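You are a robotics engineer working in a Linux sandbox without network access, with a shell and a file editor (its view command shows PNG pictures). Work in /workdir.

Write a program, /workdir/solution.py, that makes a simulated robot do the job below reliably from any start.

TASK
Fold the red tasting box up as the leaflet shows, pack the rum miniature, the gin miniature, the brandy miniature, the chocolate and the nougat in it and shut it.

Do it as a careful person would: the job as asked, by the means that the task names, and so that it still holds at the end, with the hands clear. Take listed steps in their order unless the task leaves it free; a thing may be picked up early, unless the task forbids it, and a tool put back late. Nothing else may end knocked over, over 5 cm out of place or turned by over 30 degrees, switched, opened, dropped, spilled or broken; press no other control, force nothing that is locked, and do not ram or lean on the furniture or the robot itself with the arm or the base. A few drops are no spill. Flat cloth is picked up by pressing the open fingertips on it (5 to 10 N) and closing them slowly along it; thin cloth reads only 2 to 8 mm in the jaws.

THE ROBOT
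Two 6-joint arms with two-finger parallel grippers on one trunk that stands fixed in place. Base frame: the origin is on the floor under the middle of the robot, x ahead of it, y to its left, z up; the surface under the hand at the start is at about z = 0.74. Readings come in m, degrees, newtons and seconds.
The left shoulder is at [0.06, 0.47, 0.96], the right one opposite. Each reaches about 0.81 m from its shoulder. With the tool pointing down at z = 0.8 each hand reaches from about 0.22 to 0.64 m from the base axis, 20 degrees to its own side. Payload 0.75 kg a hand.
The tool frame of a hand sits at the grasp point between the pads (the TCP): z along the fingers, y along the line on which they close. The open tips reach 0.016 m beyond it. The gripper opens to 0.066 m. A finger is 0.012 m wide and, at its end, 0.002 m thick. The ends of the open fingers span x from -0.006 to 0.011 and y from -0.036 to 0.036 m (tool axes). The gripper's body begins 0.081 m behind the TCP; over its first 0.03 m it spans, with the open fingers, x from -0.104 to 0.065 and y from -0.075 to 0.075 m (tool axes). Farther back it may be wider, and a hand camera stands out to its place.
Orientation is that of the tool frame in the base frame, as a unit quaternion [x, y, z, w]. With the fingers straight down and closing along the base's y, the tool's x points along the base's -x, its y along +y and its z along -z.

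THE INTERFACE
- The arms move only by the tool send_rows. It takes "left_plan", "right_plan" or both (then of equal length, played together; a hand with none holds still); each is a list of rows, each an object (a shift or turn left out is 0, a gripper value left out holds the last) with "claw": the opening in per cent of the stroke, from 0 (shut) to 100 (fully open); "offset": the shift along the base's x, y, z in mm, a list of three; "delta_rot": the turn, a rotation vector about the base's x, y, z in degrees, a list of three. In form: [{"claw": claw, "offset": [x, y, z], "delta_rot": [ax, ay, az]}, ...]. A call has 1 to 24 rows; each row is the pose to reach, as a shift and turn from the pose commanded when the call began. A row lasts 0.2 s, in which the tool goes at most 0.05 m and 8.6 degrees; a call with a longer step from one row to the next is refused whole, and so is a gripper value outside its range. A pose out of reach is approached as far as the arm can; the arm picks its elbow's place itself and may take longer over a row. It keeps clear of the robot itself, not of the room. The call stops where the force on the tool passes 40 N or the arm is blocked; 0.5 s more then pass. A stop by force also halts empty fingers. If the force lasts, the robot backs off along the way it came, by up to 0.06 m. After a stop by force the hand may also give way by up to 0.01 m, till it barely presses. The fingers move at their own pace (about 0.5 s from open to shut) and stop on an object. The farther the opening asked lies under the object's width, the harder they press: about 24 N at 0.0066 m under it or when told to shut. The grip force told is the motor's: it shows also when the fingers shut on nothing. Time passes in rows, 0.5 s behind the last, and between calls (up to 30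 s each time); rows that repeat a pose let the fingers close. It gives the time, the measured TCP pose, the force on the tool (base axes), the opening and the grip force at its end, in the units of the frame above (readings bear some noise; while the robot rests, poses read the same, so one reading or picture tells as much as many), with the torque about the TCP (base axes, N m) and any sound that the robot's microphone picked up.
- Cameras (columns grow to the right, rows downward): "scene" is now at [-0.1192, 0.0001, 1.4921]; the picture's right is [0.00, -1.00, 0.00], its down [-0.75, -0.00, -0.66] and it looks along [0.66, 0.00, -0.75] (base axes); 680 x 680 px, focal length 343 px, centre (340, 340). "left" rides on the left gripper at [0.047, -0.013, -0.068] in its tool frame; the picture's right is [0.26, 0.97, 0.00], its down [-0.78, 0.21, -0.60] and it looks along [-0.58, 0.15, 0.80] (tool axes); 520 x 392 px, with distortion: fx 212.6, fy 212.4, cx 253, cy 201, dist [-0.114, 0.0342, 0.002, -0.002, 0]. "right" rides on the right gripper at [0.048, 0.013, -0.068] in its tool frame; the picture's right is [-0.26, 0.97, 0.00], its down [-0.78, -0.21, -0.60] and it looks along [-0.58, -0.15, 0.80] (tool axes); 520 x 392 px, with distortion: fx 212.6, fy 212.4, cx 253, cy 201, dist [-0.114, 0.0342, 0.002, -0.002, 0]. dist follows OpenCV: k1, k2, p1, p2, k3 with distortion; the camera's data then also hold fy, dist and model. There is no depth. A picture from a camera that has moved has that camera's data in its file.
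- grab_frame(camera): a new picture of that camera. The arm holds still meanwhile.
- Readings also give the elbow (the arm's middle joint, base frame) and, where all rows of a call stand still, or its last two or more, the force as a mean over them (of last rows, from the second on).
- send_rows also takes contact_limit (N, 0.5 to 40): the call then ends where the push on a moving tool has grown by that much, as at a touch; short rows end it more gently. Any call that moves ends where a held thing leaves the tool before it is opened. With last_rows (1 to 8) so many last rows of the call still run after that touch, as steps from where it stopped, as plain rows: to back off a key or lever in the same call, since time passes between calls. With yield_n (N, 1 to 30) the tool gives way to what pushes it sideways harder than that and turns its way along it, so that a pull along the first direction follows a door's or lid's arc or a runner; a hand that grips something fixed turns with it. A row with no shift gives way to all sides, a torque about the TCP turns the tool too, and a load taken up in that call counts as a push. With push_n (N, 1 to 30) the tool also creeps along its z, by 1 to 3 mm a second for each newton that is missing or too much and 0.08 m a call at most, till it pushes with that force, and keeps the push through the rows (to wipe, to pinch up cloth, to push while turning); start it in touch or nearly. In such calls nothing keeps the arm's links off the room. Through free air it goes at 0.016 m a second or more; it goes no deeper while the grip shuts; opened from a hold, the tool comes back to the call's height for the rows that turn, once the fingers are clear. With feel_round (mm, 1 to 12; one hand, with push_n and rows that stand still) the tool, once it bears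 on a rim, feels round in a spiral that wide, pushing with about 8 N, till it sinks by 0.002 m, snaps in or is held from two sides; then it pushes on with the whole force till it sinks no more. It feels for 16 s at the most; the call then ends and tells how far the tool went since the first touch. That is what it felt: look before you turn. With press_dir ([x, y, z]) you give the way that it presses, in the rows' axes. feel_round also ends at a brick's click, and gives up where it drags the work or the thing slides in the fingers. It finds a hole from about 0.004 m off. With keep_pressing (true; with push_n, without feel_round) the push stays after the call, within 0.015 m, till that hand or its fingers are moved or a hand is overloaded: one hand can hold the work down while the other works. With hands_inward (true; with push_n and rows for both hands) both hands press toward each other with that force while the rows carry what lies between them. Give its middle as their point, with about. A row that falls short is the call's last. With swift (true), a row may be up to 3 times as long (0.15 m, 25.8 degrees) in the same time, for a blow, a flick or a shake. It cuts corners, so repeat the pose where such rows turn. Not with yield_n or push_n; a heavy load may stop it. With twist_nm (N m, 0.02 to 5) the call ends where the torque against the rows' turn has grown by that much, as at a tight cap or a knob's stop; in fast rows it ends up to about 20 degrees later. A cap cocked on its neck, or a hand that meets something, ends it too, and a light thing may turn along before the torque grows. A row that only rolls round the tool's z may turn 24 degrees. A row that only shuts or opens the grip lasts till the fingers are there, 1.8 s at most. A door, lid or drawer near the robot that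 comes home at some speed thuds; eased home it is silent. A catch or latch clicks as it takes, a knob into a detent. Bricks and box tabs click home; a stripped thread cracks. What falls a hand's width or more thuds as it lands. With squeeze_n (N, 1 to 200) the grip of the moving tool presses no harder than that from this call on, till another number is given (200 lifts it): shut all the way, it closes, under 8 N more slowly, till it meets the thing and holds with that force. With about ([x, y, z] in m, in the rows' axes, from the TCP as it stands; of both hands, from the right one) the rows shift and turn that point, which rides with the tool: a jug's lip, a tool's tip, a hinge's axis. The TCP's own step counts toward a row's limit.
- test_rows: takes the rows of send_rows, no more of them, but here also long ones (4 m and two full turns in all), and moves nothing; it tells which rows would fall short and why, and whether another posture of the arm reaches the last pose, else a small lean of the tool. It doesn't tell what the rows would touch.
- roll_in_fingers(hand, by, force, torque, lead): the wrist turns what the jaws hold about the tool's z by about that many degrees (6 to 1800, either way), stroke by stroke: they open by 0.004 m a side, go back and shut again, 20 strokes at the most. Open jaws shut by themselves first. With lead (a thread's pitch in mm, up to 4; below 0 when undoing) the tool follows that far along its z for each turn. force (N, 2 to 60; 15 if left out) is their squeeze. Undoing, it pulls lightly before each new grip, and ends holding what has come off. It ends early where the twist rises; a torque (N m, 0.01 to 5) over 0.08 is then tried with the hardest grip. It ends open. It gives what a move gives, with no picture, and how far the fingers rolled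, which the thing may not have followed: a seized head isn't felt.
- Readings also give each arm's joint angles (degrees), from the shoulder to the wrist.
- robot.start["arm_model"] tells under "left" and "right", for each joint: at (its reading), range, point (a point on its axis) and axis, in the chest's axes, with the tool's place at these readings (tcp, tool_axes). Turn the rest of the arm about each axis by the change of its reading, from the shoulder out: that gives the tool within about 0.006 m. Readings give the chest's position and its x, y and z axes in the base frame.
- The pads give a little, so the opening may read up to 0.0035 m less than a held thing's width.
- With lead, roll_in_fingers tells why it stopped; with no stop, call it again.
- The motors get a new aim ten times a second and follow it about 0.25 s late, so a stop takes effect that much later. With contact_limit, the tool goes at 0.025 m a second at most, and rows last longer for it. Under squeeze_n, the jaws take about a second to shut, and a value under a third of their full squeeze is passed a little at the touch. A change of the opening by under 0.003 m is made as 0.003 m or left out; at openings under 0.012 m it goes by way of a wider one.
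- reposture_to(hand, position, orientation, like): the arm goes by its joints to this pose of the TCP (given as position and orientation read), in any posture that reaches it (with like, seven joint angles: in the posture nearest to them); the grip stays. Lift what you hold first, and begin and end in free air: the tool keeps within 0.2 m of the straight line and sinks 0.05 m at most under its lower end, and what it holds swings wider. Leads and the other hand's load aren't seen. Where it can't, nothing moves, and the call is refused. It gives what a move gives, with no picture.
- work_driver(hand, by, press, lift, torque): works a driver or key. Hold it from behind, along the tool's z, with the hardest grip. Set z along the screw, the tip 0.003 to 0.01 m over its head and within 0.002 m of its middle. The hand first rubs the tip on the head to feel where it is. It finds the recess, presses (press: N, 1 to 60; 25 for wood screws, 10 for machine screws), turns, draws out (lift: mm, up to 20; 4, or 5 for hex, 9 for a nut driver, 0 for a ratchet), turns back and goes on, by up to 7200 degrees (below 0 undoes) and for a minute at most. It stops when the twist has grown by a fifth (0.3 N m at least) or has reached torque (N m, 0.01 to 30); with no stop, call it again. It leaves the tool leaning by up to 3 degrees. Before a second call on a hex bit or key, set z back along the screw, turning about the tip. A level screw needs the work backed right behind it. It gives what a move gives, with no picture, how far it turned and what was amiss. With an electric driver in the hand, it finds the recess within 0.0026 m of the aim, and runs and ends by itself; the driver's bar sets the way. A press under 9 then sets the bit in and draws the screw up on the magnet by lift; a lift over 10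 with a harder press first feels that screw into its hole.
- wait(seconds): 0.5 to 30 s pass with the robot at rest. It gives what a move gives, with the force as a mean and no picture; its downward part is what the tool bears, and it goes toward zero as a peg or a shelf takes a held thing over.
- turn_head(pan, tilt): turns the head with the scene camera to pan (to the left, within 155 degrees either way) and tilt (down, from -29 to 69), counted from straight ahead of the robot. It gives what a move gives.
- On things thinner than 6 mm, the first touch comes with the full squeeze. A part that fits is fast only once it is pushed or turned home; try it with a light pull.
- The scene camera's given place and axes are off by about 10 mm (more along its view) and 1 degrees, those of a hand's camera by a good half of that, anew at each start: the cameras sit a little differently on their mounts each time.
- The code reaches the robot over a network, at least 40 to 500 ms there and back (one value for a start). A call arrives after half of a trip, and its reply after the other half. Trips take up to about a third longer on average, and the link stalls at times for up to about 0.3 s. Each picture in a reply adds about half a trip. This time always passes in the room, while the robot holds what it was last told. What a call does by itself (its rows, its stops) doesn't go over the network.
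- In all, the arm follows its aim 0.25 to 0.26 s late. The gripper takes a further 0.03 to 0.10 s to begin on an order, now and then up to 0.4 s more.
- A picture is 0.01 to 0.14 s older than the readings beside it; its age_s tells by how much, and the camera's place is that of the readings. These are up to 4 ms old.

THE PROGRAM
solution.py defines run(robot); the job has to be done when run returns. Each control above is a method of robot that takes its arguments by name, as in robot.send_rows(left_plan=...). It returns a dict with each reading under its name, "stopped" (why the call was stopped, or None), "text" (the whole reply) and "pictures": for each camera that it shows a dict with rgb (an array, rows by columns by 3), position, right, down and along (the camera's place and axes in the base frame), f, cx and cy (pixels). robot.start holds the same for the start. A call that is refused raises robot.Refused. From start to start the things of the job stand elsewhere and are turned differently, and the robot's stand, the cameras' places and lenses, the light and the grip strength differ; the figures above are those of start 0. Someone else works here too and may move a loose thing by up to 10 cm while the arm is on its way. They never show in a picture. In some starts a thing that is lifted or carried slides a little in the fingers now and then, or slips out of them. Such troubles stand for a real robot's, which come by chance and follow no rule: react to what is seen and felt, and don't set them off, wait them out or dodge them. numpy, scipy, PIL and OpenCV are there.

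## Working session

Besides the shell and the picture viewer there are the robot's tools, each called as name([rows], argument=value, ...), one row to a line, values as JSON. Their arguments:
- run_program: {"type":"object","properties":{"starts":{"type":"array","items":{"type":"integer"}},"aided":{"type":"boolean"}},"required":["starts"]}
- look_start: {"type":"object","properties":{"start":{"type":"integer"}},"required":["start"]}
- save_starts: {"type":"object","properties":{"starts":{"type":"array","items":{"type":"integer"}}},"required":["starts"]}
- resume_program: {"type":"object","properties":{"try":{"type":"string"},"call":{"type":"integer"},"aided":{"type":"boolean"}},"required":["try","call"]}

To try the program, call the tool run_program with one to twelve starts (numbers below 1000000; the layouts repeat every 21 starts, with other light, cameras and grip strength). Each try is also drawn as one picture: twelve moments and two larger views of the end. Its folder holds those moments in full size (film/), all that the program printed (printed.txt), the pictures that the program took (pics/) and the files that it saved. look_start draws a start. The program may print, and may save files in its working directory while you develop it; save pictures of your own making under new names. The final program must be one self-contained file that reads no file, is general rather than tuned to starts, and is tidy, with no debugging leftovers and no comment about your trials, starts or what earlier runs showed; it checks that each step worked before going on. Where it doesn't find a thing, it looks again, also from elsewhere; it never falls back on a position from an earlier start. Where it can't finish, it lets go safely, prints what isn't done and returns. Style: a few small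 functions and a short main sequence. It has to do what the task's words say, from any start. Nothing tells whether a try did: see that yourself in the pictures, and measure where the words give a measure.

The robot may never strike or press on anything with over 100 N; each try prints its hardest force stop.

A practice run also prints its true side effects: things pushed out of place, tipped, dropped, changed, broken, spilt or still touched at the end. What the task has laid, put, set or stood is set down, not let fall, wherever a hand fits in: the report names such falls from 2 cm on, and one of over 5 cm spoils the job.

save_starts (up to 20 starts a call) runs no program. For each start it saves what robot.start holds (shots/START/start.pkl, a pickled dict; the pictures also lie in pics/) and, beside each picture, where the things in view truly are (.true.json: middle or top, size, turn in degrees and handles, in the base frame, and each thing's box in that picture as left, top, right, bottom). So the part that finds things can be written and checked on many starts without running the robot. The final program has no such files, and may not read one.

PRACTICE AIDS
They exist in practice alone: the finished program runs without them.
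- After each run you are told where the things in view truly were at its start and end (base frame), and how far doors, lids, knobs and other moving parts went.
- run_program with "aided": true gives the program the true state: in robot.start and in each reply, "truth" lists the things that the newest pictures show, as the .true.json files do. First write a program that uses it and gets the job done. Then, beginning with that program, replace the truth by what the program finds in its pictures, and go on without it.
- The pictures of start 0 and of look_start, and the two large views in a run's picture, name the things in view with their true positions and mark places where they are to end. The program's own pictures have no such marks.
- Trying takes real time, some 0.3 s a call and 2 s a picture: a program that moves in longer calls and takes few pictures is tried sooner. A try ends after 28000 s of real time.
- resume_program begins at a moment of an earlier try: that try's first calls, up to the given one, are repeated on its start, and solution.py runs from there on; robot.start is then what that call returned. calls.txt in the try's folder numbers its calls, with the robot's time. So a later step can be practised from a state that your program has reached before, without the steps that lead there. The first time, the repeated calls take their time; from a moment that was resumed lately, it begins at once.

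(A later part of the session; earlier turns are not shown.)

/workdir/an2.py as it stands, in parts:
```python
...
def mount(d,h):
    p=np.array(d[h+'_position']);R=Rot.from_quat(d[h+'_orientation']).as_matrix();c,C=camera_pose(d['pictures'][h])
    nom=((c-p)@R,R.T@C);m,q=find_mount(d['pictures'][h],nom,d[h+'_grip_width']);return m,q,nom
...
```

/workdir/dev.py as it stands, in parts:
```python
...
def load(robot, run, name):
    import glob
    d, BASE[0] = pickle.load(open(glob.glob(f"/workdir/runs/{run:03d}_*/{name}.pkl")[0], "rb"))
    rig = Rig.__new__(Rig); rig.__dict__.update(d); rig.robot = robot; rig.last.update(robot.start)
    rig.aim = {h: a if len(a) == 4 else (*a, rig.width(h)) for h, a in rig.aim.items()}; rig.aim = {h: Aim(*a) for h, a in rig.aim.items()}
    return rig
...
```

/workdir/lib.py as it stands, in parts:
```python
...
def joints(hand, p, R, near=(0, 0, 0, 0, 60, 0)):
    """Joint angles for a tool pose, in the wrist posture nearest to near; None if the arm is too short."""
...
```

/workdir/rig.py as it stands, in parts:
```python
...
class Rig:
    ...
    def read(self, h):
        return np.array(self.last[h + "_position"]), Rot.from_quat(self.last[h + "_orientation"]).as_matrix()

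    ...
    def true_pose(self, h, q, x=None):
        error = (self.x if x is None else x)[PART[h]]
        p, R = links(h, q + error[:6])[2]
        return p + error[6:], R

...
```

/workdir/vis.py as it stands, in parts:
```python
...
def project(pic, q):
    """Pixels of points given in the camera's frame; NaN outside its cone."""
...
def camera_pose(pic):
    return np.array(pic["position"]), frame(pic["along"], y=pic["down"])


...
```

```bash
cd /workdir && cat steps5.py e39.py steps6.py e44.py e45.py e46.py
```

```text
def crease_of(rig, name, along=0.0, h=None):
    B, RB = boxframe(rig); _, at, away, outline = PANELS[name]
    out = RB @ [*away, 0]; run = RB[:, 1 if away[0] else 0]
    width = 0.053 if name == "rim" else max((np.array(outline) - at) @ away)/1000
    c = Crease(B(at[0]/1000, at[1]/1000, BOARD/2) + along*run, out, -run, width)
    h = HAND[0]
    def room(c): return -max([abs(q[5]) for t in (0, 45) for q in [joints(h, *straddle(c, 0, t, 0.04)[:2])] if q is not None] + [0])
    return max((c, c._replace(facing=run)), key=room)
HAND = ["right"]
def bend(rig, h, name, along, hold):
    c = crease_of(rig, name, along)
    rig.go(h, *[pinch(c, a, REACH, press=7, twist=0.2) for a in (105, 120, 137)], free=False, swing=4); print(A(rig, [name]), f"w{rig.width(h)*1000:.1f}", end="; ")
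    if hold: rig.take(rig.robot.wait(seconds=hold))
    rig.go(h, pinch(c, 115, REACH, press=4), pinch(c, 90, REACH, press=2), free=False); release(rig, h); print("bent", A(rig, [name]), angles(rig).split("|")[-1])
def run(robot):
    rig = load(robot, 55, "a"); track(rig, [])
    h = HAND[0] = "left"
    for name, along in (("wing-", 0.01), ("flap", 0.0), ("wing+", 0.01)):
        for k in range(5):
            if T(rig, name) > 20: break
            lift(rig, h, name, along)
        else: continue
        grip(rig, h, name, along); bend(rig, h, name, along, 8)
        save(rig, name)
    rig.go(h, *rig.way(h, Aim(np.array([0.33, 0.25, 0.92]), DOWN, OPEN))); save(rig, "c")
    track(rig, ["scene"]); print(angles(rig)); dump()
def lid_point(rig, back, lid, r, off=0.0, x=0.0):
    """A point r from the lid's crease and off outside its middle plane; also the lid's direction and outward normal."""
    B, RB = boxframe(rig); d = lambda a: RB @ [0, cosd(a), sind(a)]
    return B(x, 0.0765, BOARD/2) + 0.0475*d(back) + r*d(back+lid) + off*d(back+lid-90), d(back+lid), d(back+lid-90)
def best(h, *options):
    def room(aims):
        qs = [joints(h, a.place, a.axes) for a in aims]
        return -999 if any(q is None for q in qs) else min(min((q-LIMITS[:,0]).min(), (LIMITS[:,1]-q).min()) for q in qs) - 0.01*max(abs(q[5]) for q in qs)
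    return max(options, key=room)
LIDS = ("back", "lid", "flap", "wing+", "wing-", "hind+", "hind-")
def st(rig, *hs):
    return " ".join(f"{h[0]}{np.round(onbox(rig, rig.pose(h)[0] + rig.pose(h)[1]@TIP)*1000)} F{rig.force(h)}" for h in hs) + " " + A(rig, LIDS) + angles(rig).split("|")[-1]
def raise_back(rig, h, g):
    B, RB = boxframe(rig); X, Y = RB[:,0], RB[:,1]
    R = frame(lean(Y, 20), x=Y); p = B(0, 0.01, BOARD)
    rig.go(g, *rig.way(g, tip_aim(p+UP*0.10, R, 0.04)), tip_aim(p+UP*0.004, R, 0.04)); rig.go(g, tip_aim(p, R, 0.04, 0, -12*UP), free=False)
    track(rig, []); B, RB = boxframe(rig); X, Y = RB[:,0], RB[:,1]
    def onflap(a, phi, s, w, up=0.0, pull=0.0):
        p, along, _ = lid_point(rig, a, 0, 0.1443); d = RB @ [0, cosd(phi), sind(phi)]
        return tip_aim(p + (0.018+up)*d, frame(-d, x=s*X), w, 0, pull*along)
    s = 1 if best(h, *[[onflap(0, 81, s, 0), onflap(90, 110, s, 0)] for s in (1, -1)])[0].axes[:,0]@X > 0 else -1
    rig.go(h, *rig.way(h, onflap(0, 81, s, 0.03, 0.06))); rig.settle(h, onflap(0, 81, s, 0.03), 0.002)
    rig.go(h, *[onflap(0, 81, s, 0)]*3, free=False)
    for part in ((10, 20, 30), (40, 50, 60), (70, 80), (90,)):
        rig.go(h, *[onflap(a, 81+0.25*a, s, 0, 0, 2) for a in part], free=False, step=0.015); print(st(rig, h))
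    rig.take(rig.robot.wait(seconds=5))
    rig.go(h, *[onflap(a, phi, s, 0) for a, phi in ((80, 110), (70, 117), (60, 125), (50, 128))], free=False, step=0.015); print(st(rig, h), rig.q(h))
    rig.go(h, *[onflap(50, 128, s, 0.04)]*3, onflap(50, 128, s, 0.04, 0.035), free=False, step=0.015); print(st(rig, h))
    rig.go(h, Aim(rig.aim[h].place + 0.03*UP + 0.05*Y, frame(-UP, x=s*X)))
def lid_push(rig, back, lid, tilt, s=1, r=0.12, off=0.0015, f=0.0, w=0.0, x=0.0):
    B, RB = boxframe(rig); p, d, n = lid_point(rig, back, lid, r, off, x)
    return tip_aim(p, frame(lean(-RB[:,1], tilt), x=s*RB[:,0]), w, 0, -f*n)
def item(rig, name):
    t = truth(rig)[name]; a = t["yaw"] + (90 if "mini" in name else 0)
    return np.array(t["centre"][:2] + [TABLE]), np.array([cosd(a), sind(a), 0])
def pack(rig, h, name, to, axis, shift, squeeze, width):
    args = to, axis, shift, squeeze, width; rig.look("scene"); c, d = item(rig, name); B, RB = boxframe(rig); to = B(*to, BOARD); axis = RB @ [*axis, 0]
    def pair(s, e):
        return [tip_aim(c + e*shift*d + 0.006*UP, frame(-UP, x=s*e*d), width+0.02), tip_aim(to + shift*axis + 0.006*UP, frame(-UP, x=s*axis), 0)]
    a, b = best(h, *([pair(1, 1), pair(-1, 1)] if "mini" in name else [pair(-1, 1), pair(-1, -1)]))
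    up = lambda a, z, w=None: Aim(a.place + z*UP, a.axes, a.opening if w is None else w)
    H = 0.08 if "mini" in name else 0.2; over = lambda a, w=None: up(a, H, w) if "mini" in name else Aim(np.array([0.36, 0.22, 0.95]), a.axes, a.opening if w is None else w)
    rig.go(h, *rig.way(h, up(a, H if "mini" in name else 0.17)), up(a, 0.04)); rig.settle(h, up(a, 0.025), 0.002); rig.settle(h, a, 0.0015)
    rig.go(h, *[up(a, 0, 0)]*6, free=False, squeeze_n=squeeze); f0 = rig.take(rig.robot.wait(seconds=0.5))[h+"_wrist_force"]; print(name, f"w{rig.width(h)*1000:.1f}", end=" ")
    rig.go(h, up(a, 0.08 if "mini" in name else 0.17, 0), step=0.015); rig.look(h)
    if rig.width(h) < 0.02: rig.go(h, up(a, 0.08), squeeze_n=200); return pack(rig, h, name, *args)
    rig.go(h, *rig.way(h, over(b)), *([] if "mini" in name else [up(b, 0.18)]), up(b, 0.07)); rig.settle(h, up(b, 0.055), 0.001); rig.look(h)
    rig.go(h, b, step=0.01, free=False); rig.go(h, up(b, -0.001), free=False); print(f"w{rig.width(h)*1000:.1f}", st(rig, h))
    rig.go(h, *[up(b, 0, width+0.006)]*3, up(b, 0.06, width+0.006), free=False, squeeze_n=200, step=0.01); rig.look(h); rig.go(h, *([] if "mini" in name else [up(b, 0.18, width+0.006)]), over(b, width+0.006))
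    t = truth(rig).get(name); print("   at", t and (np.round(onbox(rig, np.array(t["centre"]))*1000), t["yaw"], t["tilt"]))
def wing_push(rig, e, lid, x, back=0.0):
    B, RB = boxframe(rig); p, d, n = lid_point(rig, 90, lid, 0.105, -0.027, e*x); R = frame(lean(RB[:,1], 50), x=RB[:,1])
    return tip_aim(p - back*R[:,2], R)
def raise_back(rig, h, g):
    B, RB = boxframe(rig); X, Y = RB[:,0], RB[:,1]
    R = frame(lean(Y, 20), x=Y); p = B(0.02, 0.01, BOARD)
    rig.go(g, *rig.way(g, tip_aim(p+UP*0.10, R, 0.04)), tip_aim(p+UP*0.004, R, 0.04)); rig.go(g, tip_aim(p, R, 0.04, 0, -12*UP), free=False)
    track(rig, []); B, RB = boxframe(rig); X, Y = RB[:,0], RB[:,1]
    def onwing(a, s, w, up=0.0, pull=0.0, lid=0):
        p, along, n = lid_point(rig, a, lid, 0.105, 0, -0.0973); u = -n*sind(81) - X*cosd(81); k = 90 - 0.67*a - lid
        b = cosd(k)*along + sind(k)*u
        return tip_aim(p + 0.025*u + up*b, frame(-b, y=s*np.cross(along, u)), w, 0, pull*along)
    s = max((1, -1), key=lambda s: -max(abs(joints(h, *onwing(a, s, 0)[:2])[5]) for a in (0, 45, 90)))
    rig.go(h, *rig.way(h, onwing(0, s, 0.03, 0.06))); rig.settle(h, onwing(0, s, 0.03), 0.002)
    rig.go(h, *[onwing(0, s, 0)]*5, free=False, squeeze_n=16); rig.look("scene")
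    for part in ((10, 20, 30), (40, 50, 60), (70, 80, 90)):
        rig.go(h, *[onwing(a, s, 0, 0, 3) for a in part], free=False, step=0.015); print(st(rig, h))
    rig.go(h, onwing(90, s, 0, 0, 3, 3), free=False); rig.look("scene"); print(st(rig, h), rig.q(h))
    rig.take(rig.robot.wait(seconds=5))
    rig.go(h, *[onwing(a, s, 0) for a in (80, 70, 60, 50)], free=False, step=0.015); print(st(rig, h))
    rig.go(h, *[onwing(50, s, 0.025)]*3, onwing(50, s, 0.025, 0.05), free=False, step=0.015, squeeze_n=200); print(st(rig, h))
def fork(rig, back, lid, tilt, r, w, x=-0.052, roll=30, off=0.0015, f=0.0, side=0.0):
    B, RB = boxframe(rig); X = RB[:,0]; p, d, n = lid_point(rig, back, lid, r, off, x)
    y = X*cosd(roll) + n*sind(roll); z = lean(-RB[:,1], tilt); z = z - X*(z@y)/(X@y)
    return tip_aim(p, frame(z, y=FORK[0]*y), w, FORK[0], -f*n + side*X)
FORK = [1]
def corner(rig, lid, flap, x, a=0.022, b=0.02, gap=0.0, f=0.0, push=0.0, tilt=None, w=None):
    """Fork over the lid's front edge: one fingertip on the lid, the other on the flap."""
    B, RB = boxframe(rig); X, Y = RB[:,0], RB[:,1]; p, d, n = lid_point(rig, 90, lid, 0.1443, 0, x)
    u, m = d*cosd(flap) - n*sind(flap), n*cosd(flap) + d*sind(flap)
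    top, low = p - a*d + (0.0015+gap)*n, p + b*u + (0.0015+gap)*m
    y = unit(top - low) if tilt is None else Y*cosd(tilt) + UP*sind(tilt)
    R = frame(np.cross(y, X), x=-X)
    return tip_aim(top, R, np.linalg.norm(top - low) if w is None else w, np.sign(R[:,1]@y), -f*n + push*Y)
def backstop(rig, x, gap=0.0, up=0.0, f=0.0):
    B, RB = boxframe(rig); R = frame(lean(-RB[:,1], 25), x=-RB[:,1])
    return tip_aim(B(x, 0.078+0.005+gap, 0.036+up), R, 0.05, 0, -f*RB[:,1])
def run(robot):
    rig = load(robot, 58, "a"); track(rig, []); h, g = "left", "right"
    raise_back(rig, h, g)
    rig.go(h, *rig.way(h, Aim(np.array([0.33, 0.22, 0.97]), DOWN, OPEN))); unhold(rig, g)
    rig.go(g, *rig.way(g, Aim(np.array([0.33, -0.2, 0.9]), DOWN, OPEN))); rig.look("scene"); track(rig, []); print(angles(rig)); save(rig, "b")
    for name, x in (("rum miniature", 0.054), ("gin miniature", 0), ("brandy miniature", -0.054)):
        pack(rig, g, name, (x, -0.0155), (0, 1), -0.01, 200, 0.042); track(rig, [])
    rig.go(g, *rig.way(g, Aim(np.array([0.33, -0.3, 0.9]), DOWN, OPEN))); save(rig, "c")
    for name, e in (("chocolate", 1), ("nougat", -1)):
        pack(rig, h, name, (0.046*e, 0.052), (e, 0), -0.02, 6, 0.036); track(rig, [])
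    rig.go(h, *rig.way(h, Aim(np.array([0.35, 0.33, 0.97]), DOWN, OPEN))); rig.look("scene"); save(rig, "d"); dump()
def flap_push(rig, lid, flap, tilt=50, r=0.024, off=0.0015, f=0.0):
    B, RB = boxframe(rig); p, d, n = lid_point(rig, 90, lid, 0.1443)
    u, m = d*cosd(flap) - n*sind(flap), n*cosd(flap) + d*sind(flap)
    return tip_aim(p + r*u + off*m, frame(lean(RB[:,1], tilt), x=RB[:,1]), 0, 0, -f*m)
def run(robot):
    rig = load(robot, 61, "d"); track(rig, []); h, g = "left", "right"
    B, RB = boxframe(rig); X, Y = RB[:,0], RB[:,1]
    R = frame(lean(Y, 40), x=Y); p = B(0, -0.03, 0.023)
    rig.go(g, *rig.way(g, tip_aim(p+UP*0.08-0.03*Y, R)), tip_aim(p+UP*0.004, R)); rig.go(g, tip_aim(p, R, 0, 0, -10*UP), free=False)
    FORK[0] = 1
    a = fork(rig, 42, 0, 68, 0.15, OPEN, roll=0, off=0.045)
    rig.go(h, *rig.way(h, Aim(a.place + 0.07*UP + 0.03*Y, a.axes, OPEN)), a); rig.settle(h, fork(rig, 42, 0, 68, 0.092, OPEN, roll=0, off=0.012), 0.002); rig.look("scene"); print(st(rig, h))
    for part in ([(48, 0, 68, 0.094), (60, 3, 64, 0.1)], [(75, 6, 52, 0.107), (88, 10, 38, 0.113)], [(90, 22, 22, 0.116)]):
        rig.go(h, *[fork(rig, b, l, t, r, OPEN, roll=0, f=3) for b, l, t, r in part], step=0.012, free=False); print(st(rig, h))
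    rig.go(h, fork(rig, 90, 24, 10, 0.115, OPEN, f=3), free=False); p, R = rig.pose(g); rig.go(g, Aim(p+0.004*UP, R), Aim(p+0.05*UP-0.04*Y, R), Aim(p+0.06*UP-0.12*Y, R), free=False)
    rig.go(h, fork(rig, 90, 32, 10, 0.112, OPEN, f=3), step=0.012, free=False)
    rig.look("scene"); print(st(rig, h)); track(rig, []); save(rig, "a")
    rig.go(g, *rig.way(g, wing_push(rig, 1, 32, 0.122, 0.08))); rig.settle(g, wing_push(rig, 1, 32, 0.122), 0.002)
    def wp(l, x): return wing_push(rig, 1, l, x)._replace(load=np.r_[-2.5*X, 0, 0, 0])
    rig.move(left=[fork(rig, 90, 32, 10, 0.112, 0.048, f=3, side=2)]*4, right=[wp(32, 0.099)], step=0.006, free=False); print(st(rig, h, g))
    for l in (40, 48, 56):
        rig.move(left=[fork(rig, 90, l, 10, 0.112, 0.048, f=3, side=2)], right=[wp(l, 0.099)], step=0.006, free=False); print(st(rig, h, g))
    rig.move(left=[fork(rig, 90, 56, 10, 0.112, OPEN, f=3)]*3, right=[wing_push(rig, 1, 56, 0.122), wing_push(rig, 1, 56, 0.122, 0.08)], free=False); print(st(rig, h))
    rig.look("scene"); track(rig, []); save(rig, "b")
    rig.go(h, fork(rig, 90, 62, 15, 0.105, OPEN, x=-0.03, roll=15, f=3), fork(rig, 90, 68, 20, 0.1, 0.05, x=0.02, roll=0, f=3), step=0.008, free=False); print(st(rig, h)); track(rig, [])
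    rig.go(g, *rig.way(g, flap_push(rig, 68, 81, off=0.05))); rig.settle(g, flap_push(rig, 68, 81, off=0.006), 0.002); rig.look("scene"); save(rig, "c")
    rig.go(g, flap_push(rig, 68, 95, f=3), flap_push(rig, 68, 110, f=5), step=0.004, free=False); print(st(rig, h, g))
    for l, fl in ((73, 110), (78, 104)):
        rig.move(left=[fork(rig, 90, l, 20, 0.1, 0.05, x=0.02, roll=0, f=4)], right=[flap_push(rig, l, fl, r=0.02, f=4)], step=0.004, free=False); print(st(rig, h, g))
    rig.go(g, flap_push(rig, 78, 100, r=0.015, off=0.02), flap_push(rig, 70, 90, off=0.08), free=False); print(st(rig, h)); rig.look("scene"); save(rig, "d")
    for l, f in ((84, 5), (90, 7), (90, 13)):
        rig.go(h, fork(rig, 90, l, 15, 0.11, 0.05, x=0.02, roll=0, f=f), step=0.004, free=False); print(st(rig, h))
    rig.take(robot.wait(seconds=3)); unhold(rig, h); rig.take(robot.wait(seconds=3)); rig.look("scene"); print(angles(rig)); dump()
def run(robot):
    rig = load(robot, 62, "b"); track(rig, []); h, g = "left", "right"; x0 = 0.03; L = 56
    B, RB = boxframe(rig); X, Y = RB[:,0], RB[:,1]
    a = corner(rig, L, 81, x0, gap=0.006)
    rig.go(g, *rig.way(g, Aim(a.place - 0.06*a.axes[:,2], a.axes, a.opening))); rig.settle(g, a, 0.002)
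    rig.go(g, corner(rig, L+2, 78, x0, f=2), step=0.004, free=False); print(st(rig, g))
    p, R = rig.pose(h); rig.go(h, Aim(p + 0.04*UP + 0.03*Y, R), free=False); print(st(rig, g))
    rig.go(h, *rig.way(h, backstop(rig, x0, 0.03, 0.08)), backstop(rig, x0, 0.02)); rig.look("scene"); track(rig, [])
    rig.settle(h, backstop(rig, x0, 0.004), 0.002); rig.go(h, backstop(rig, x0), free=False); print(st(rig, h, g)); save(rig, "a")
    rig.go(g, corner(rig, 64, 81, x0, f=2), step=0.006, free=False); print(st(rig, g))
    rig.move(right=[corner(rig, 66, 112, x0, f=2, push=4)]*4, left=[backstop(rig, x0, f=4)], step=0.004, free=False); print(st(rig, h, g))
    for l, fl in ((71, 110), (76, 106), (79, 102)):
        rig.go(g, corner(rig, l, fl, x0, b=0.018, f=3, push=4), step=0.004, free=False); print(st(rig, g))
    rig.look("scene"); save(rig, "b")
    rig.move(right=[corner(rig, 80, 95, x0, f=4, tilt=15, w=0.035), corner(rig, 80, 95, x0, f=4, tilt=0, w=0.045)], left=[backstop(rig, x0)], step=0.004, free=False); print(st(rig, g))
    for l, f in ((85, 5), (90, 6), (90, 12), (90, 20)):
        rig.go(g, corner(rig, l, 90, x0, f=f, tilt=0, w=0.045), step=0.004, free=False); print(st(rig, g))
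    rig.take(robot.wait(seconds=3)); save(rig, "c"); rig.go(h, backstop(rig, x0, 0.03), backstop(rig, x0, 0.12, 0.1))
    p, R = rig.pose(g); rig.go(g, Aim(p+0.002*UP, R), Aim(p+0.05*UP, R), Aim(p+0.08*UP-0.12*Y, R), free=False, step=0.01); print(st(rig, g)); rig.take(robot.wait(seconds=10)); rig.look("scene"); print(angles(rig)); dump()
```

```bash
cd /workdir && cat sheet.py; ls runs/057_start8 runs/061_start8 runs/061_start8/pics | head -120; cat runs/057_start8/calls.txt | tail -3; python3 - <<'E'
import json
d=json.load(open('shots/4/pics/000_scene.true.json'))
print(json.dumps(d)[:3500])
E
```

```text
import cv2, numpy as np,glob,sys
# usage: sheet.py run cols scale sel [crop x0,y0,x1,y1]   sel: python slice or comma list of substrings
run=sorted(glob.glob(f'runs/{int(sys.argv[1]):03d}_*'))[0];cols=int(sys.argv[2]);sc=float(sys.argv[3]);sel=sys.argv[4]
fs=sorted(glob.glob(run+'/pics/*.png'))
kind=None
if '@' in sel: kind,sel=sel.split('@')
if kind=='hand': fs=[f for f in fs if 'scene' not in f]
elif kind=='film': fs=sorted(glob.glob(run+'/film/*.png'))
elif kind=='own': fs=sorted(glob.glob(run+'/*.jpg'))
elif kind: fs=[f for f in fs if kind in f]
if ':' in sel: fs=eval('fs['+sel+']')
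else: fs=[f for f in fs if any(f.split('/')[-1].startswith(s) for s in sel.split(','))]
ims=[]
for f in fs:
    i=cv2.imread(f)
    if 'scene' in f or kind=='film':
        x0,y0,x1,y1=map(int,sys.argv[5].split(',')) if len(sys.argv)>5 else (210,250,470,446)
        i=i[y0:y1,x0:x1]; k=520/(x1-x0); i=cv2.resize(i,None,fx=k,fy=k,interpolation=cv2.INTER_CUBIC)
    elif kind!='own': i=i[::-1,::-1]
    i=cv2.resize(i,None,fx=sc,fy=sc,interpolation=cv2.INTER_CUBIC if sc>1 else cv2.INTER_AREA)
    cv2.putText(i,f.split('/')[-1][:-4],(4,16),0,0.55,(0,255,255),1,cv2.LINE_AA);ims.append(i)
H=max(i.shape[0] for i in ims);W=max(i.shape[1] for i in ims)
ims=[np.pad(i,((0,H-i.shape[0]),(0,W-i.shape[1]),(0,0))) for i in ims]
while len(ims)%cols: ims.append(np.zeros_like(ims[0]))
cv2.imwrite('v/a.png',np.vstack([np.hstack(ims[k:k+cols]) for k in range(0,len(ims),cols)]))
runs/057_start8:
a.pkl
b.pkl
c.pkl
calls.txt
film
film.png
pics
printed.txt
solution.py

runs/061_start8:
b.pkl
c.pkl
calls.txt
d.pkl
film
film.png
log.pkl
pics
printed.txt
solution.py

runs/061_start8/pics:
457_scene.json
457_scene.png
467_scene.json
467_scene.png
472_scene.json
472_scene.png
479_scene.json
479_scene.png
480_scene.json
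480_scene.png
491_right.json
491_right.png
499_right.json
499_right.png
503_right.json
503_right.png
505_scene.json
505_scene.png
517_right.json
517_right.png
524_right.json
524_right.png
528_right.json
528_right.png
530_scene.json
530_scene.png
543_right.json
543_right.png
551_right.json
551_right.png
555_right.json
555_right.png
558_scene.json
558_scene.png
570_left.json
570_left.png
577_left.json
577_left.png
581_left.json
581_left.png
583_scene.json
583_scene.png
596_left.json
596_left.png
605_left.json
605_left.png
609_left.json
609_left.png
614_scene.json
614_scene.png
529 1038.1 s wait
530 1040.4 s send_rows
531 1040.5 s grab_frame
{"time_s": 0.0, "things": [{"name": "red tasting box", "centre": [0.442, -0.086, 0.741], "size": [0.203, 0.153, 0.003], "yaw": -10.0, "tilt": 0, "foot_top_z": [0.74, 0.743], "box": [313, 282, 370, 341]}, {"name": "rum miniature", "centre": [0.293, -0.326, 0.75], "size": [0.042, 0.093, 0.02], "yaw": -163.0, "tilt": 0, "foot_top_z": [0.74, 0.76], "box": [415, 337, 449, 359]}, {"name": "red tasting box inside", "top": [0.442, -0.084, 0.743], "size": [0.176, 0.116], "yaw": -10.0}, {"name": "gin miniature", "centre": [0.56, -0.417, 0.75], "size": [0.042, 0.093, 0.02], "yaw": -96.0, "tilt": 0, "foot_top_z": [0.74, 0.76], "box": [434, 263, 451, 288]}, {"name": "brandy miniature", "centre": [0.441, -0.436, 0.75], "size": [0.042, 0.093, 0.02], "yaw": 119.0, "tilt": 0, "foot_top_z": [0.74, 0.76], "box": [441, 289, 470, 316]}, {"name": "chocolate", "centre": [0.313, 0.145, 0.749], "size": [0.085, 0.036, 0.019], "yaw": -113.0, "tilt": 0, "foot_top_z": [0.74, 0.759], "box": [245, 338, 280, 360]}, {"name": "nougat", "centre": [0.491, 0.36, 0.749], "size": [0.085, 0.036, 0.019], "yaw": -136.0, "tilt": 0, "foot_top_z": [0.74, 0.759], "box": [179, 289,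 207, 314]}, {"name": "red tasting box inner wall", "centre": [0.415, -0.238, 0.741], "handles": [[0.412, -0.254, 0.741]], "moves": "turns", "axis": [-0.98, 0.17, 0.0], "pivot": [0.419, -0.215, 0.741], "now": -0.0, "shut_open": [90.0, 0.0], "box": [386, 289, 403, 343]}, {"name": "red tasting box wall top", "centre": [0.42, -0.212, 0.741], "moves": "turns", "axis": [-0.98, 0.17, 0.0], "pivot": [0.42, -0.208, 0.741], "now": -0.0, "shut_open": [90.0, 0.0], "box": [384, 289, 387, 342]}, {"name": "red tasting box front wall", "centre": [0.424, -0.185, 0.741], "moves": "turns", "axis": [-0.98, 0.17, 0.0], "pivot": [0.429, -0.161, 0.741], "now": -0.0, "shut_open": [90.0, 0.0], "box": [366, 286, 385, 343]}, {"name": "red tasting box left front ear", "centre": [0.301, -0.165, 0.741], "handles": [[0.306, -0.189, 0.741]], "moves": "turns", "axis": [-0.98, 0.17, 0.0], "pivot": [0.305, -0.136, 0.741], "now": -0.0, "shut_open": [90.0, 0.0], "box": [364, 341, 386, 356]}, {"name": "red tasting box left back ear", "centre": [0.336, 0.035, 0.741], "handles": [[0.349, 0.053, 0.741]], "moves": "turns", "axis": [0.98, -0.17, 0.0], "pivot": [0.33, 0.008, 0.741], "now": 0.0, "shut_open": [90.0, 0.0], "box": [292, 334, 314, 349]}, {"name": "red tasting box left side", "centre": [0.318, -0.064, 0.741], "moves": "turns", "axis": [0.17, 0.98, 0.0], "pivot": [0.342, -0.068, 0.741], "now": 0.0, "shut_open": [90.0, 0.0], "box": [311, 335, 365, 355]}, {"name": "red tasting box left lid wing", "centre": [0.363, 0.131, 0.741], "handles": [[0.352, 0.144, 0.741]], "moves": "turns", "axis": [0.17, 0.98, 0.0], "pivot": [0.381, 0.125, 0.741], "now": 0.0, "shut_open": [90.0, 0.0], "box": [249, 327, 294, 342]}, {"name": "red tasting box right front ear", "centre": [0.548, -0.208, 0.741], "handles": [[0.54, -0.23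, 0.741]], "moves": "turns", "axis": [-0.98, 0.17, 0.0], "pivot": [0.554, -0.18, 0.741], "now": -0.0, "shut_open": [90.0, 0.0], "box": [369, 276, 388, 288]}, {"name": "red tasting box back wall", "centre": [0.46, 0.014, 0.741], "moves": "turns", "axis": [0.98, -0.17, 0.0], "pivot": [0.455, -0.01, 0.741], "now": -0.0, "shut_open": [90.0, 0.0], "box": [296, 281, 322, 335]}]}
```

```bash
cd /workdir && python3 sheet.py 61 3 1 457,480,505,530,583,614 150,200,500,450; cp v/a.png v/b.png; python3 sheet.py 61 3 1 491,499,503,570,577,609
```

```text
(no output)
```

View /workdir/v/b.png

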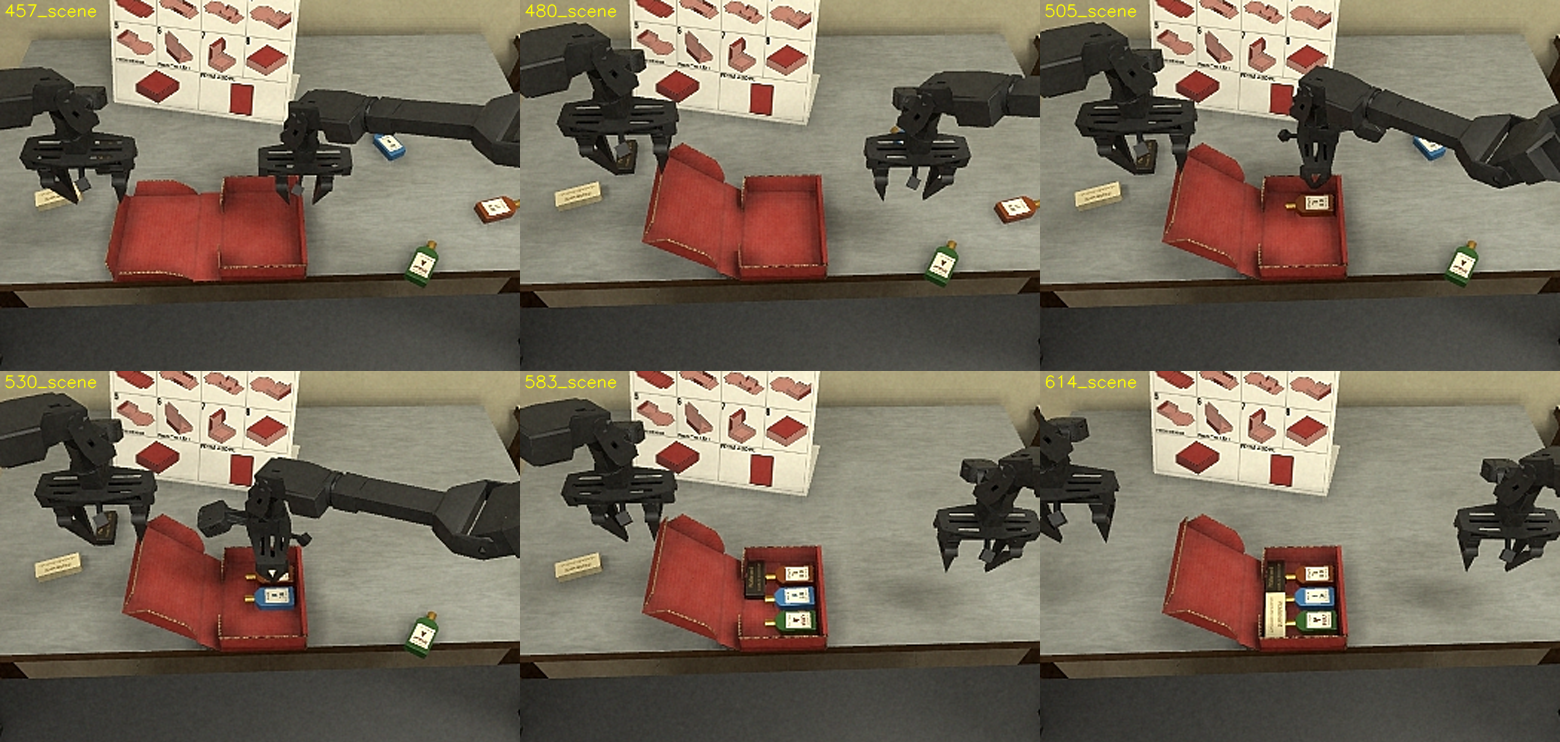

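View /workdir/v/a.png

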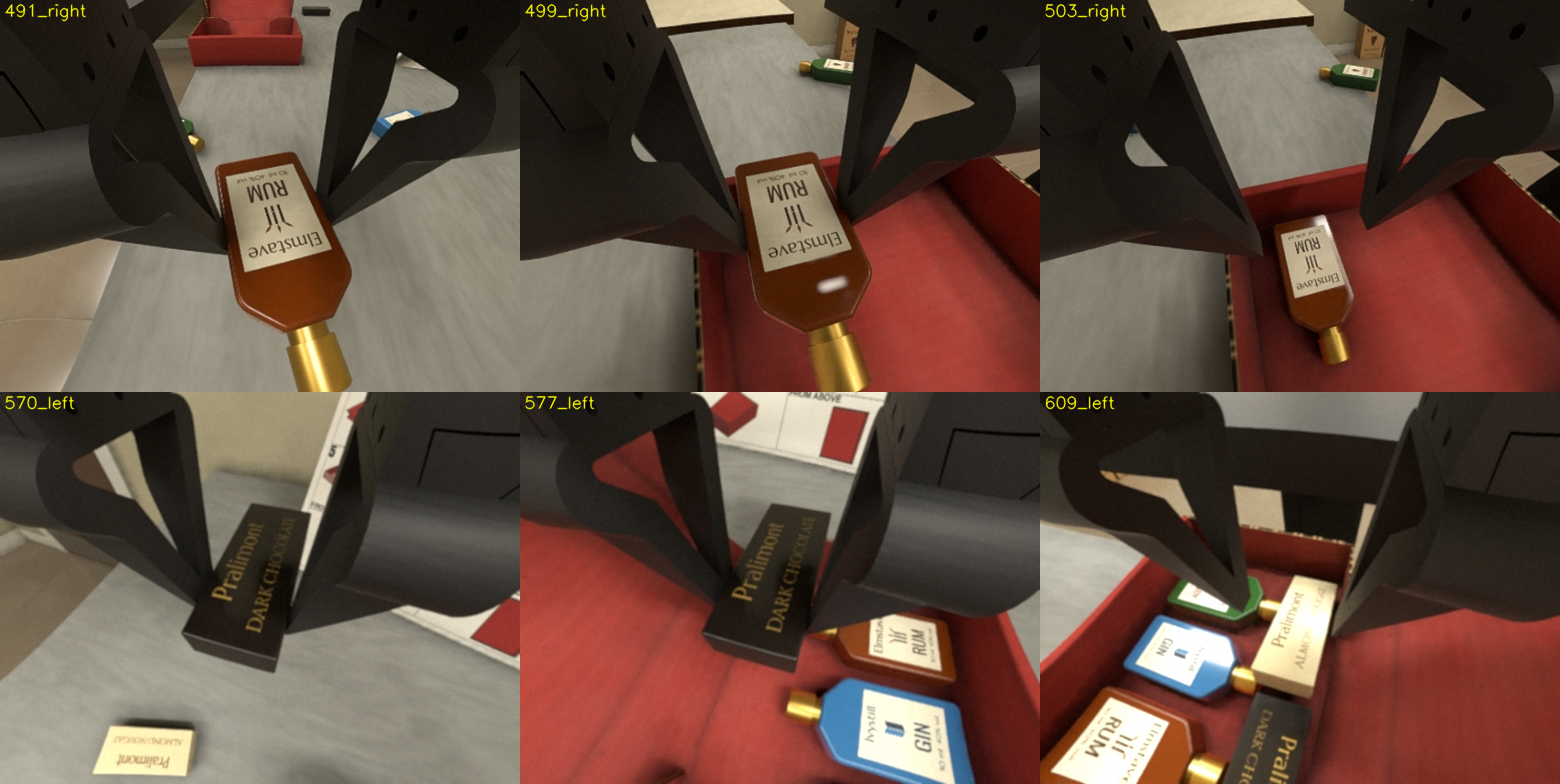

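```bash
cd /workdir && cat > crops.py <<'E'
import cv2, json, numpy as np
rows=[]
names=["rum miniature","gin miniature","brandy miniature","chocolate","nougat"]
alln=set()
for s in range(21):
    d=json.load(open(f'shots/{s}/pics/000_scene.true.json')); im=cv2.imread(f'shots/{s}/pics/000_scene.png')
    T={t['name']:t for t in d['things']}; alln|=set(T)
    r=[]
    for n in names:
        if n in T:
            b=T[n]['box']; c=((b[0]+b[2])//2,(b[1]+b[3])//2)
            p=im[c[1]-24:c[1]+24,c[0]-24:c[0]+24]
        else: p=np.zeros((48,48,3),np.uint8)
        r.append(cv2.resize(p,None,fx=2,fy=2,interpolation=cv2.INTER_CUBIC))
    r=np.hstack(r); cv2.putText(r,str(s),(2,14),0,0.5,(0,255,255),1); rows.append(np.pad(r,((0,2),(0,10),(0,0))))
cv2.imwrite('v/a.png',np.hstack([np.vstack(rows[k:k+7]) for k in (0,7,14)]))
print([n for n in alln if 'box' not in n])
E
python3 crops.py; python3 - <<'E'
import cv2,numpy as np
ims=[cv2.imread(f'/workdir/shots/{s}/pics/000_scene.png')[110:480,60:620] for s in (3,4,10,11,13,17)]
cv2.imwrite('/workdir/v/b.png',np.vstack([np.hstack(ims[:3]),np.hstack(ims[3:])]))
E
```

```text
['brandy miniature', 'rum miniature', 'nougat', 'chocolate', 'gin miniature']
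```

View /workdir/v/a.png

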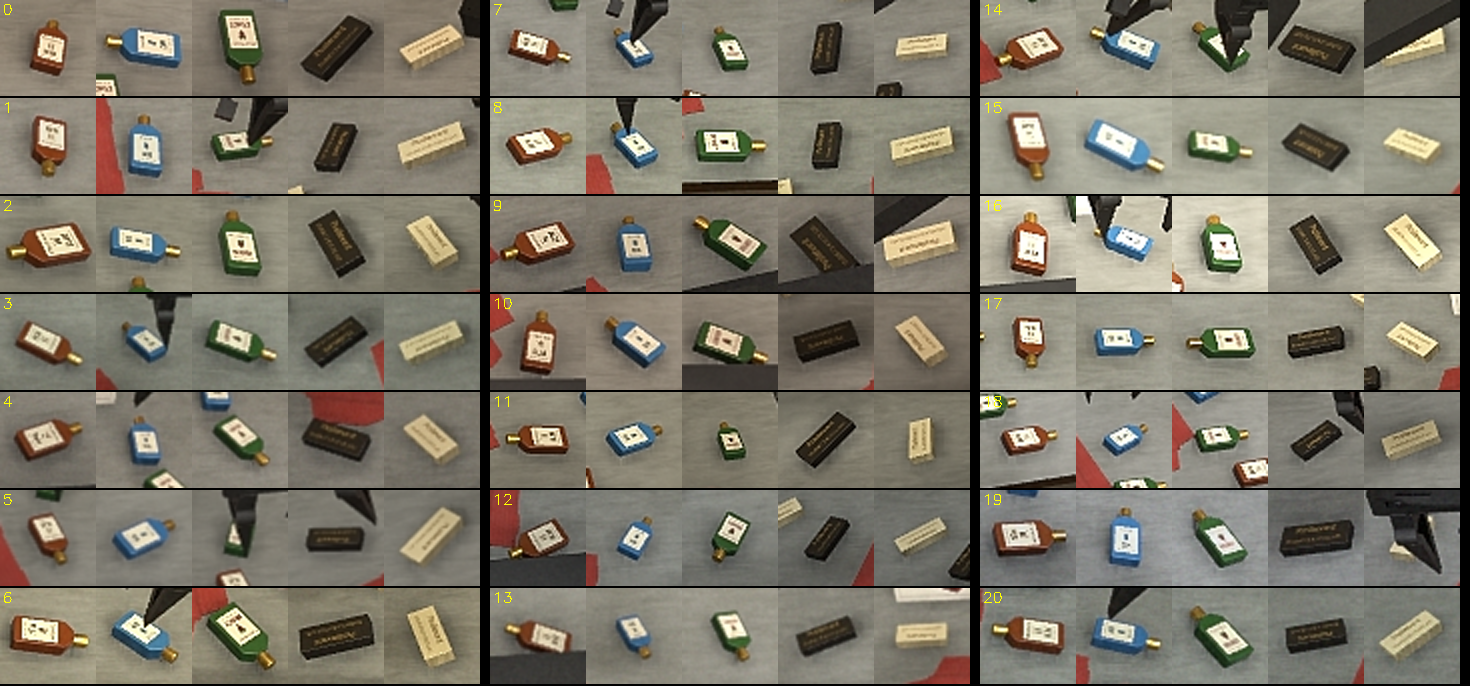

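View /workdir/v/b.png

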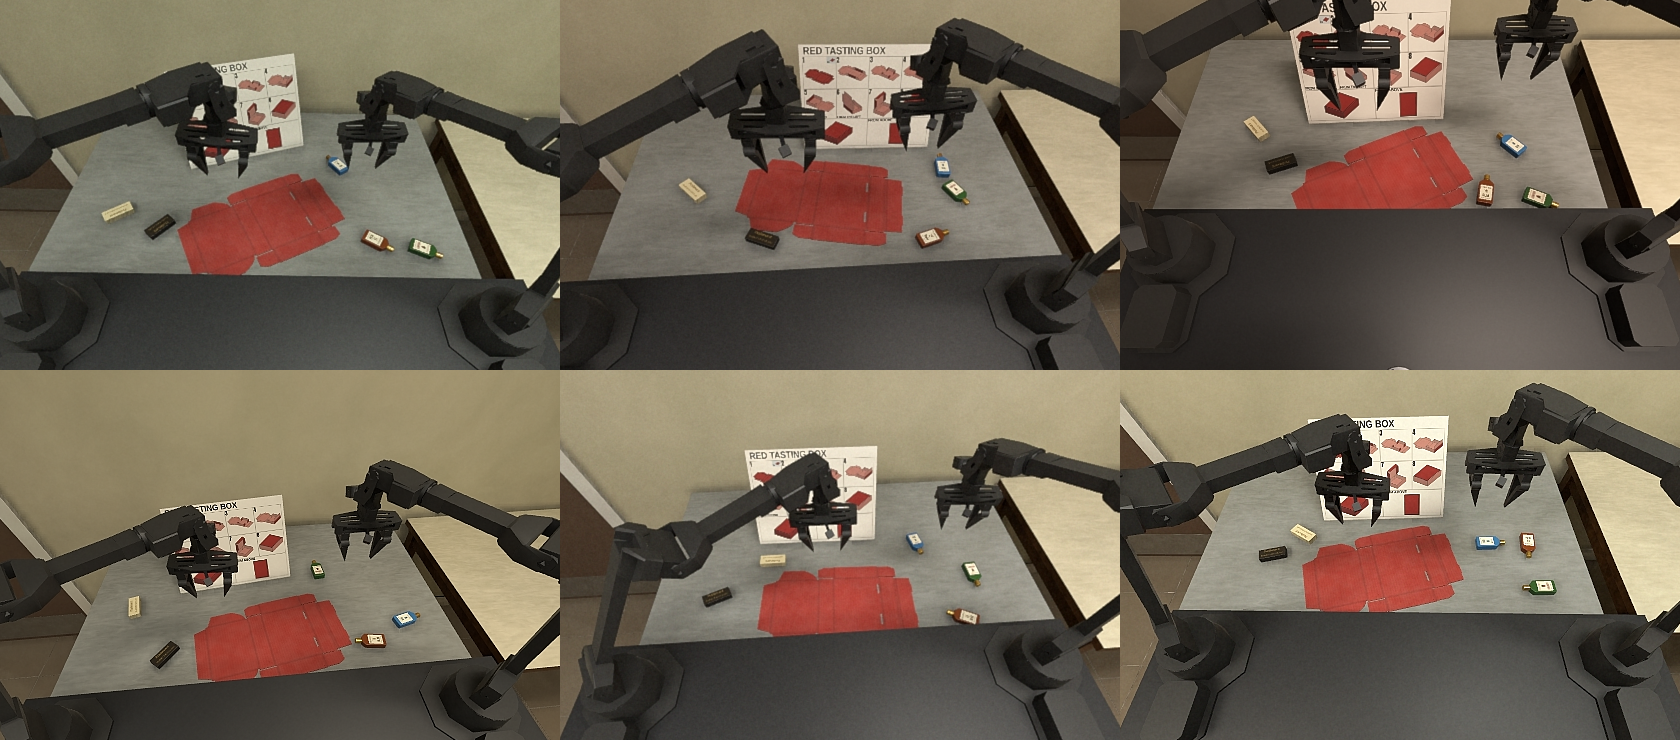

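```bash
cd /workdir && cat e19.py | tail -32; cat dry.py; cat > m1.py <<'E'
exec(open('lib.py').read()+open('vis.py').read()+open('rig.py').read()+open('fold.py').read()+open('dev.py').read())
import json
class R: start={}
rig=load(R,61,'b')
L=pickle.load(open('runs/061_start8/log.pkl','rb'))
out=[]
for f,h in (('503_right','right'),('528_right','right'),('555_right','right'),('581_left','left')):
    pic=json.load(open(f'runs/061_start8/pics/{f}.json')); pic['rgb']=cv2.imread(f'runs/061_start8/pics/{f}.png')[:,:,::-1]
    if 'position' not in pic: print(pic.keys())
    c,C=camera_pose(pic); Rr=C@rig.nominal[h][1].T
    q=joints(h,c-Rr@rig.nominal[h][0],Rr); p,Rt=rig.true_pose(h,q)
    e=(p+Rt@rig.mount[h][0],Rt@rig.mount[h][1])
    g=np.mgrid[-70:70:0.25,-45:45:0.25].reshape(2,-1).T/1000
    P=p+g@Rt[:,:2].T; P[:,2]=0.763
    at=project(pic,(P-e[0])@e[1]).reshape(560,360,2).astype(np.float32)
    im=cv2.remap(np.ascontiguousarray(pic['rgb'][:,:,::-1]),at[...,0],at[...,1],cv2.INTER_CUBIC)
    for k in range(0,560,40): cv2.line(im,(0,k),(360,k),(255,255,0) if k==280 else (120,120,0),1) if k%40==0 else 0
    for k in range(20,360,40): cv2.line(im,(k,0),(k,560),(255,255,0) if k==180 else (120,120,0),1)
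    out.append(im); print(f,(e[0]-p)@Rt,e[0][2]-0.763)
cv2.imwrite('v/a.png',np.hstack(out))
E
python3 m1.py
```

```text
    rig.x[:3] = x, y, yaw; print("carried", tips(rig,h), angles(rig))
def bend(rig, h, get, a0, hold, to=None):
    c = get(); inset = -0.010*cosd(a0); rise = 0.010*sind(a0); w = min(OPEN, 0.012 + c.width*cosd(a0))
    rig.go(h, straddle(c, inset+0.006, 0, w, 0.05)); track(rig, [h]); c = get()
    rig.settle(h, straddle(c, inset+0.006, 0, w, rise+0.002)); print("down", tips(rig,h))
    rig.go(h, *[rig.aim[h]._replace(opening=0)]*3, free=False, squeeze_n=22); print("shut", tips(rig,h))
    for a in (90, 105, 120, 137):
        rig.go(h, pinch(c, a, 0.013, press=7, twist=0.2), free=False, swing=4); print(a, tips(rig,h), rig.last[h+"_wrist_torque"])
        if a == 105 and to: track(rig, []); carry(rig, h, *to); c = get()
    rig.take(rig.robot.wait(seconds=hold)); print("held", angles(rig))
    rig.go(h, pinch(c, 115, 0.013, press=4), pinch(c, 100, 0.013, press=2), free=False); print(tips(rig,h))
def release(rig, h):
    a = rig.aim[h]
    rig.go(h, *[Aim(a.place, a.axes, 0.04)]*3, Aim(a.place+UP*0.06, a.axes), free=False, squeeze_n=200); print("released", angles(rig))
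def fold_side(rig, h, s, y, hold, to=None):
    name = "side+" if s > 0 else "side-"; get = lambda: side_crease(rig, s, y)
    for k in range(4):
        if T(rig, name) > 24: break
        lift(rig, h, get, T(rig, name))
    else: raise Failed("no lift")
    bend(rig, h, get, T(rig, name), hold, to)
def run(robot):
    rig = Rig(robot); init_truth(rig); track(rig, [])
    for c in ("scene", "left", "right"):
        rig.see(c, WIDE, robot.start["pictures"][c])
    rig.move(left=[Aim(np.array([0.33,0.4,1.0]), DOWN)], right=[Aim(np.array([0.36,-0.15,0.9]), frame(-UP, x=[0,-1,0]))]); rig.see("right", WIDE)
    slide(rig, "right", 0.405, -0.06, 0)
    fold_side(rig, "right", -1, -0.02, 10, (0.39,-0.04,0))
    carry(rig, "right", 0.35, -0.02, 0)
    release(rig, "right"); save(rig, "a")
    fold_side(rig, "right", 1, -0.035, 25)
    release(rig, "right"); save(rig, "b"); dump()
"""kinematic dry run of solution.py: dry.py START"""
import sys,pickle,json,runpy,numpy as np,os
from scipy.spatial.transform import Rotation as Rot
G=runpy.run_path('solution.py');s=int(sys.argv[1])
class Mock:
    class Refused(Exception): pass
    def __init__(m):
        m.start=pickle.load(open(f'shots/{s}/start.pkl','rb'))
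        m.start['truth']=json.load(open(f'shots/{s}/pics/000_scene.true.json'))['things'];m.r=dict(m.start);m.n=0;m.worst={}
    def send_rows(m,left_plan=None,right_plan=None,**k):
        m.n+=1
        for h,pl in (('left',left_plan),('right',right_plan)):
            if not pl: continue
            p0=np.array(m.r[h+'_position']);R0=Rot.from_quat(m.r[h+'_orientation']);pp,pR=p0,R0;q=np.delete(m.r[h+'_joint angles'],2)
            for w in pl:
                p=p0+np.array(w['offset'])/1000;R=Rot.from_rotvec(np.radians(w['delta_rot']))*R0
                assert np.linalg.norm(p-pp)<0.05 and np.degrees((R*pR.inv()).magnitude())<8.6,('step',m.n);pp,pR=p,R
                qn=G['joints'](h,p,R.as_matrix(),q);L=G['LIMITS']
                if qn is None: print('!! far',m.n,h,np.round(p,3));qn=q
                if (qn<L[:,0]).any() or (qn>L[:,1]).any() or abs(qn-q).max()>30 or qn[2]<22: print('!! call',m.n,h,np.round(qn),np.round(abs(qn-q).max()))
                q=qn
                if 'claw' in w: m.r[h+'_grip_width']=w['claw']*0.00066 or 0.03
            m.r[h+'_position']=p.tolist();m.r[h+'_orientation']=R.as_quat().tolist();m.r[h+'_joint angles']=np.insert(q,2,0).tolist()
        return dict(m.r,text='',stopped=None)
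    def grab_frame(m,camera): return dict(text='',stopped=None,pictures={camera:None})
    def wait(m,seconds): return dict(m.r,text='',stopped=None)
    def turn_head(m,**k): return dict(m.r,text='',stopped=None)
G['run'].__globals__['track']=lambda *a,**k:None
G['Rig'].see=lambda *a,**k:100
G['run'].__globals__['say']=lambda *a,**k:None
os.makedirs('/tmp/dry',exist_ok=True);m=Mock();os.chdir('/tmp/dry');G['run'](m);print('dry ok',m.n,'calls')
503_right [ 0.0443  0.0138 -0.0724] 0.13879271895504053
528_right [ 0.0443  0.0138 -0.0724] 0.14066350167498365
555_right [ 0.0443  0.0138 -0.0724] 0.14092045050395463
581_left [ 0.047  -0.0195 -0.0701] 0.1380087627089921
```

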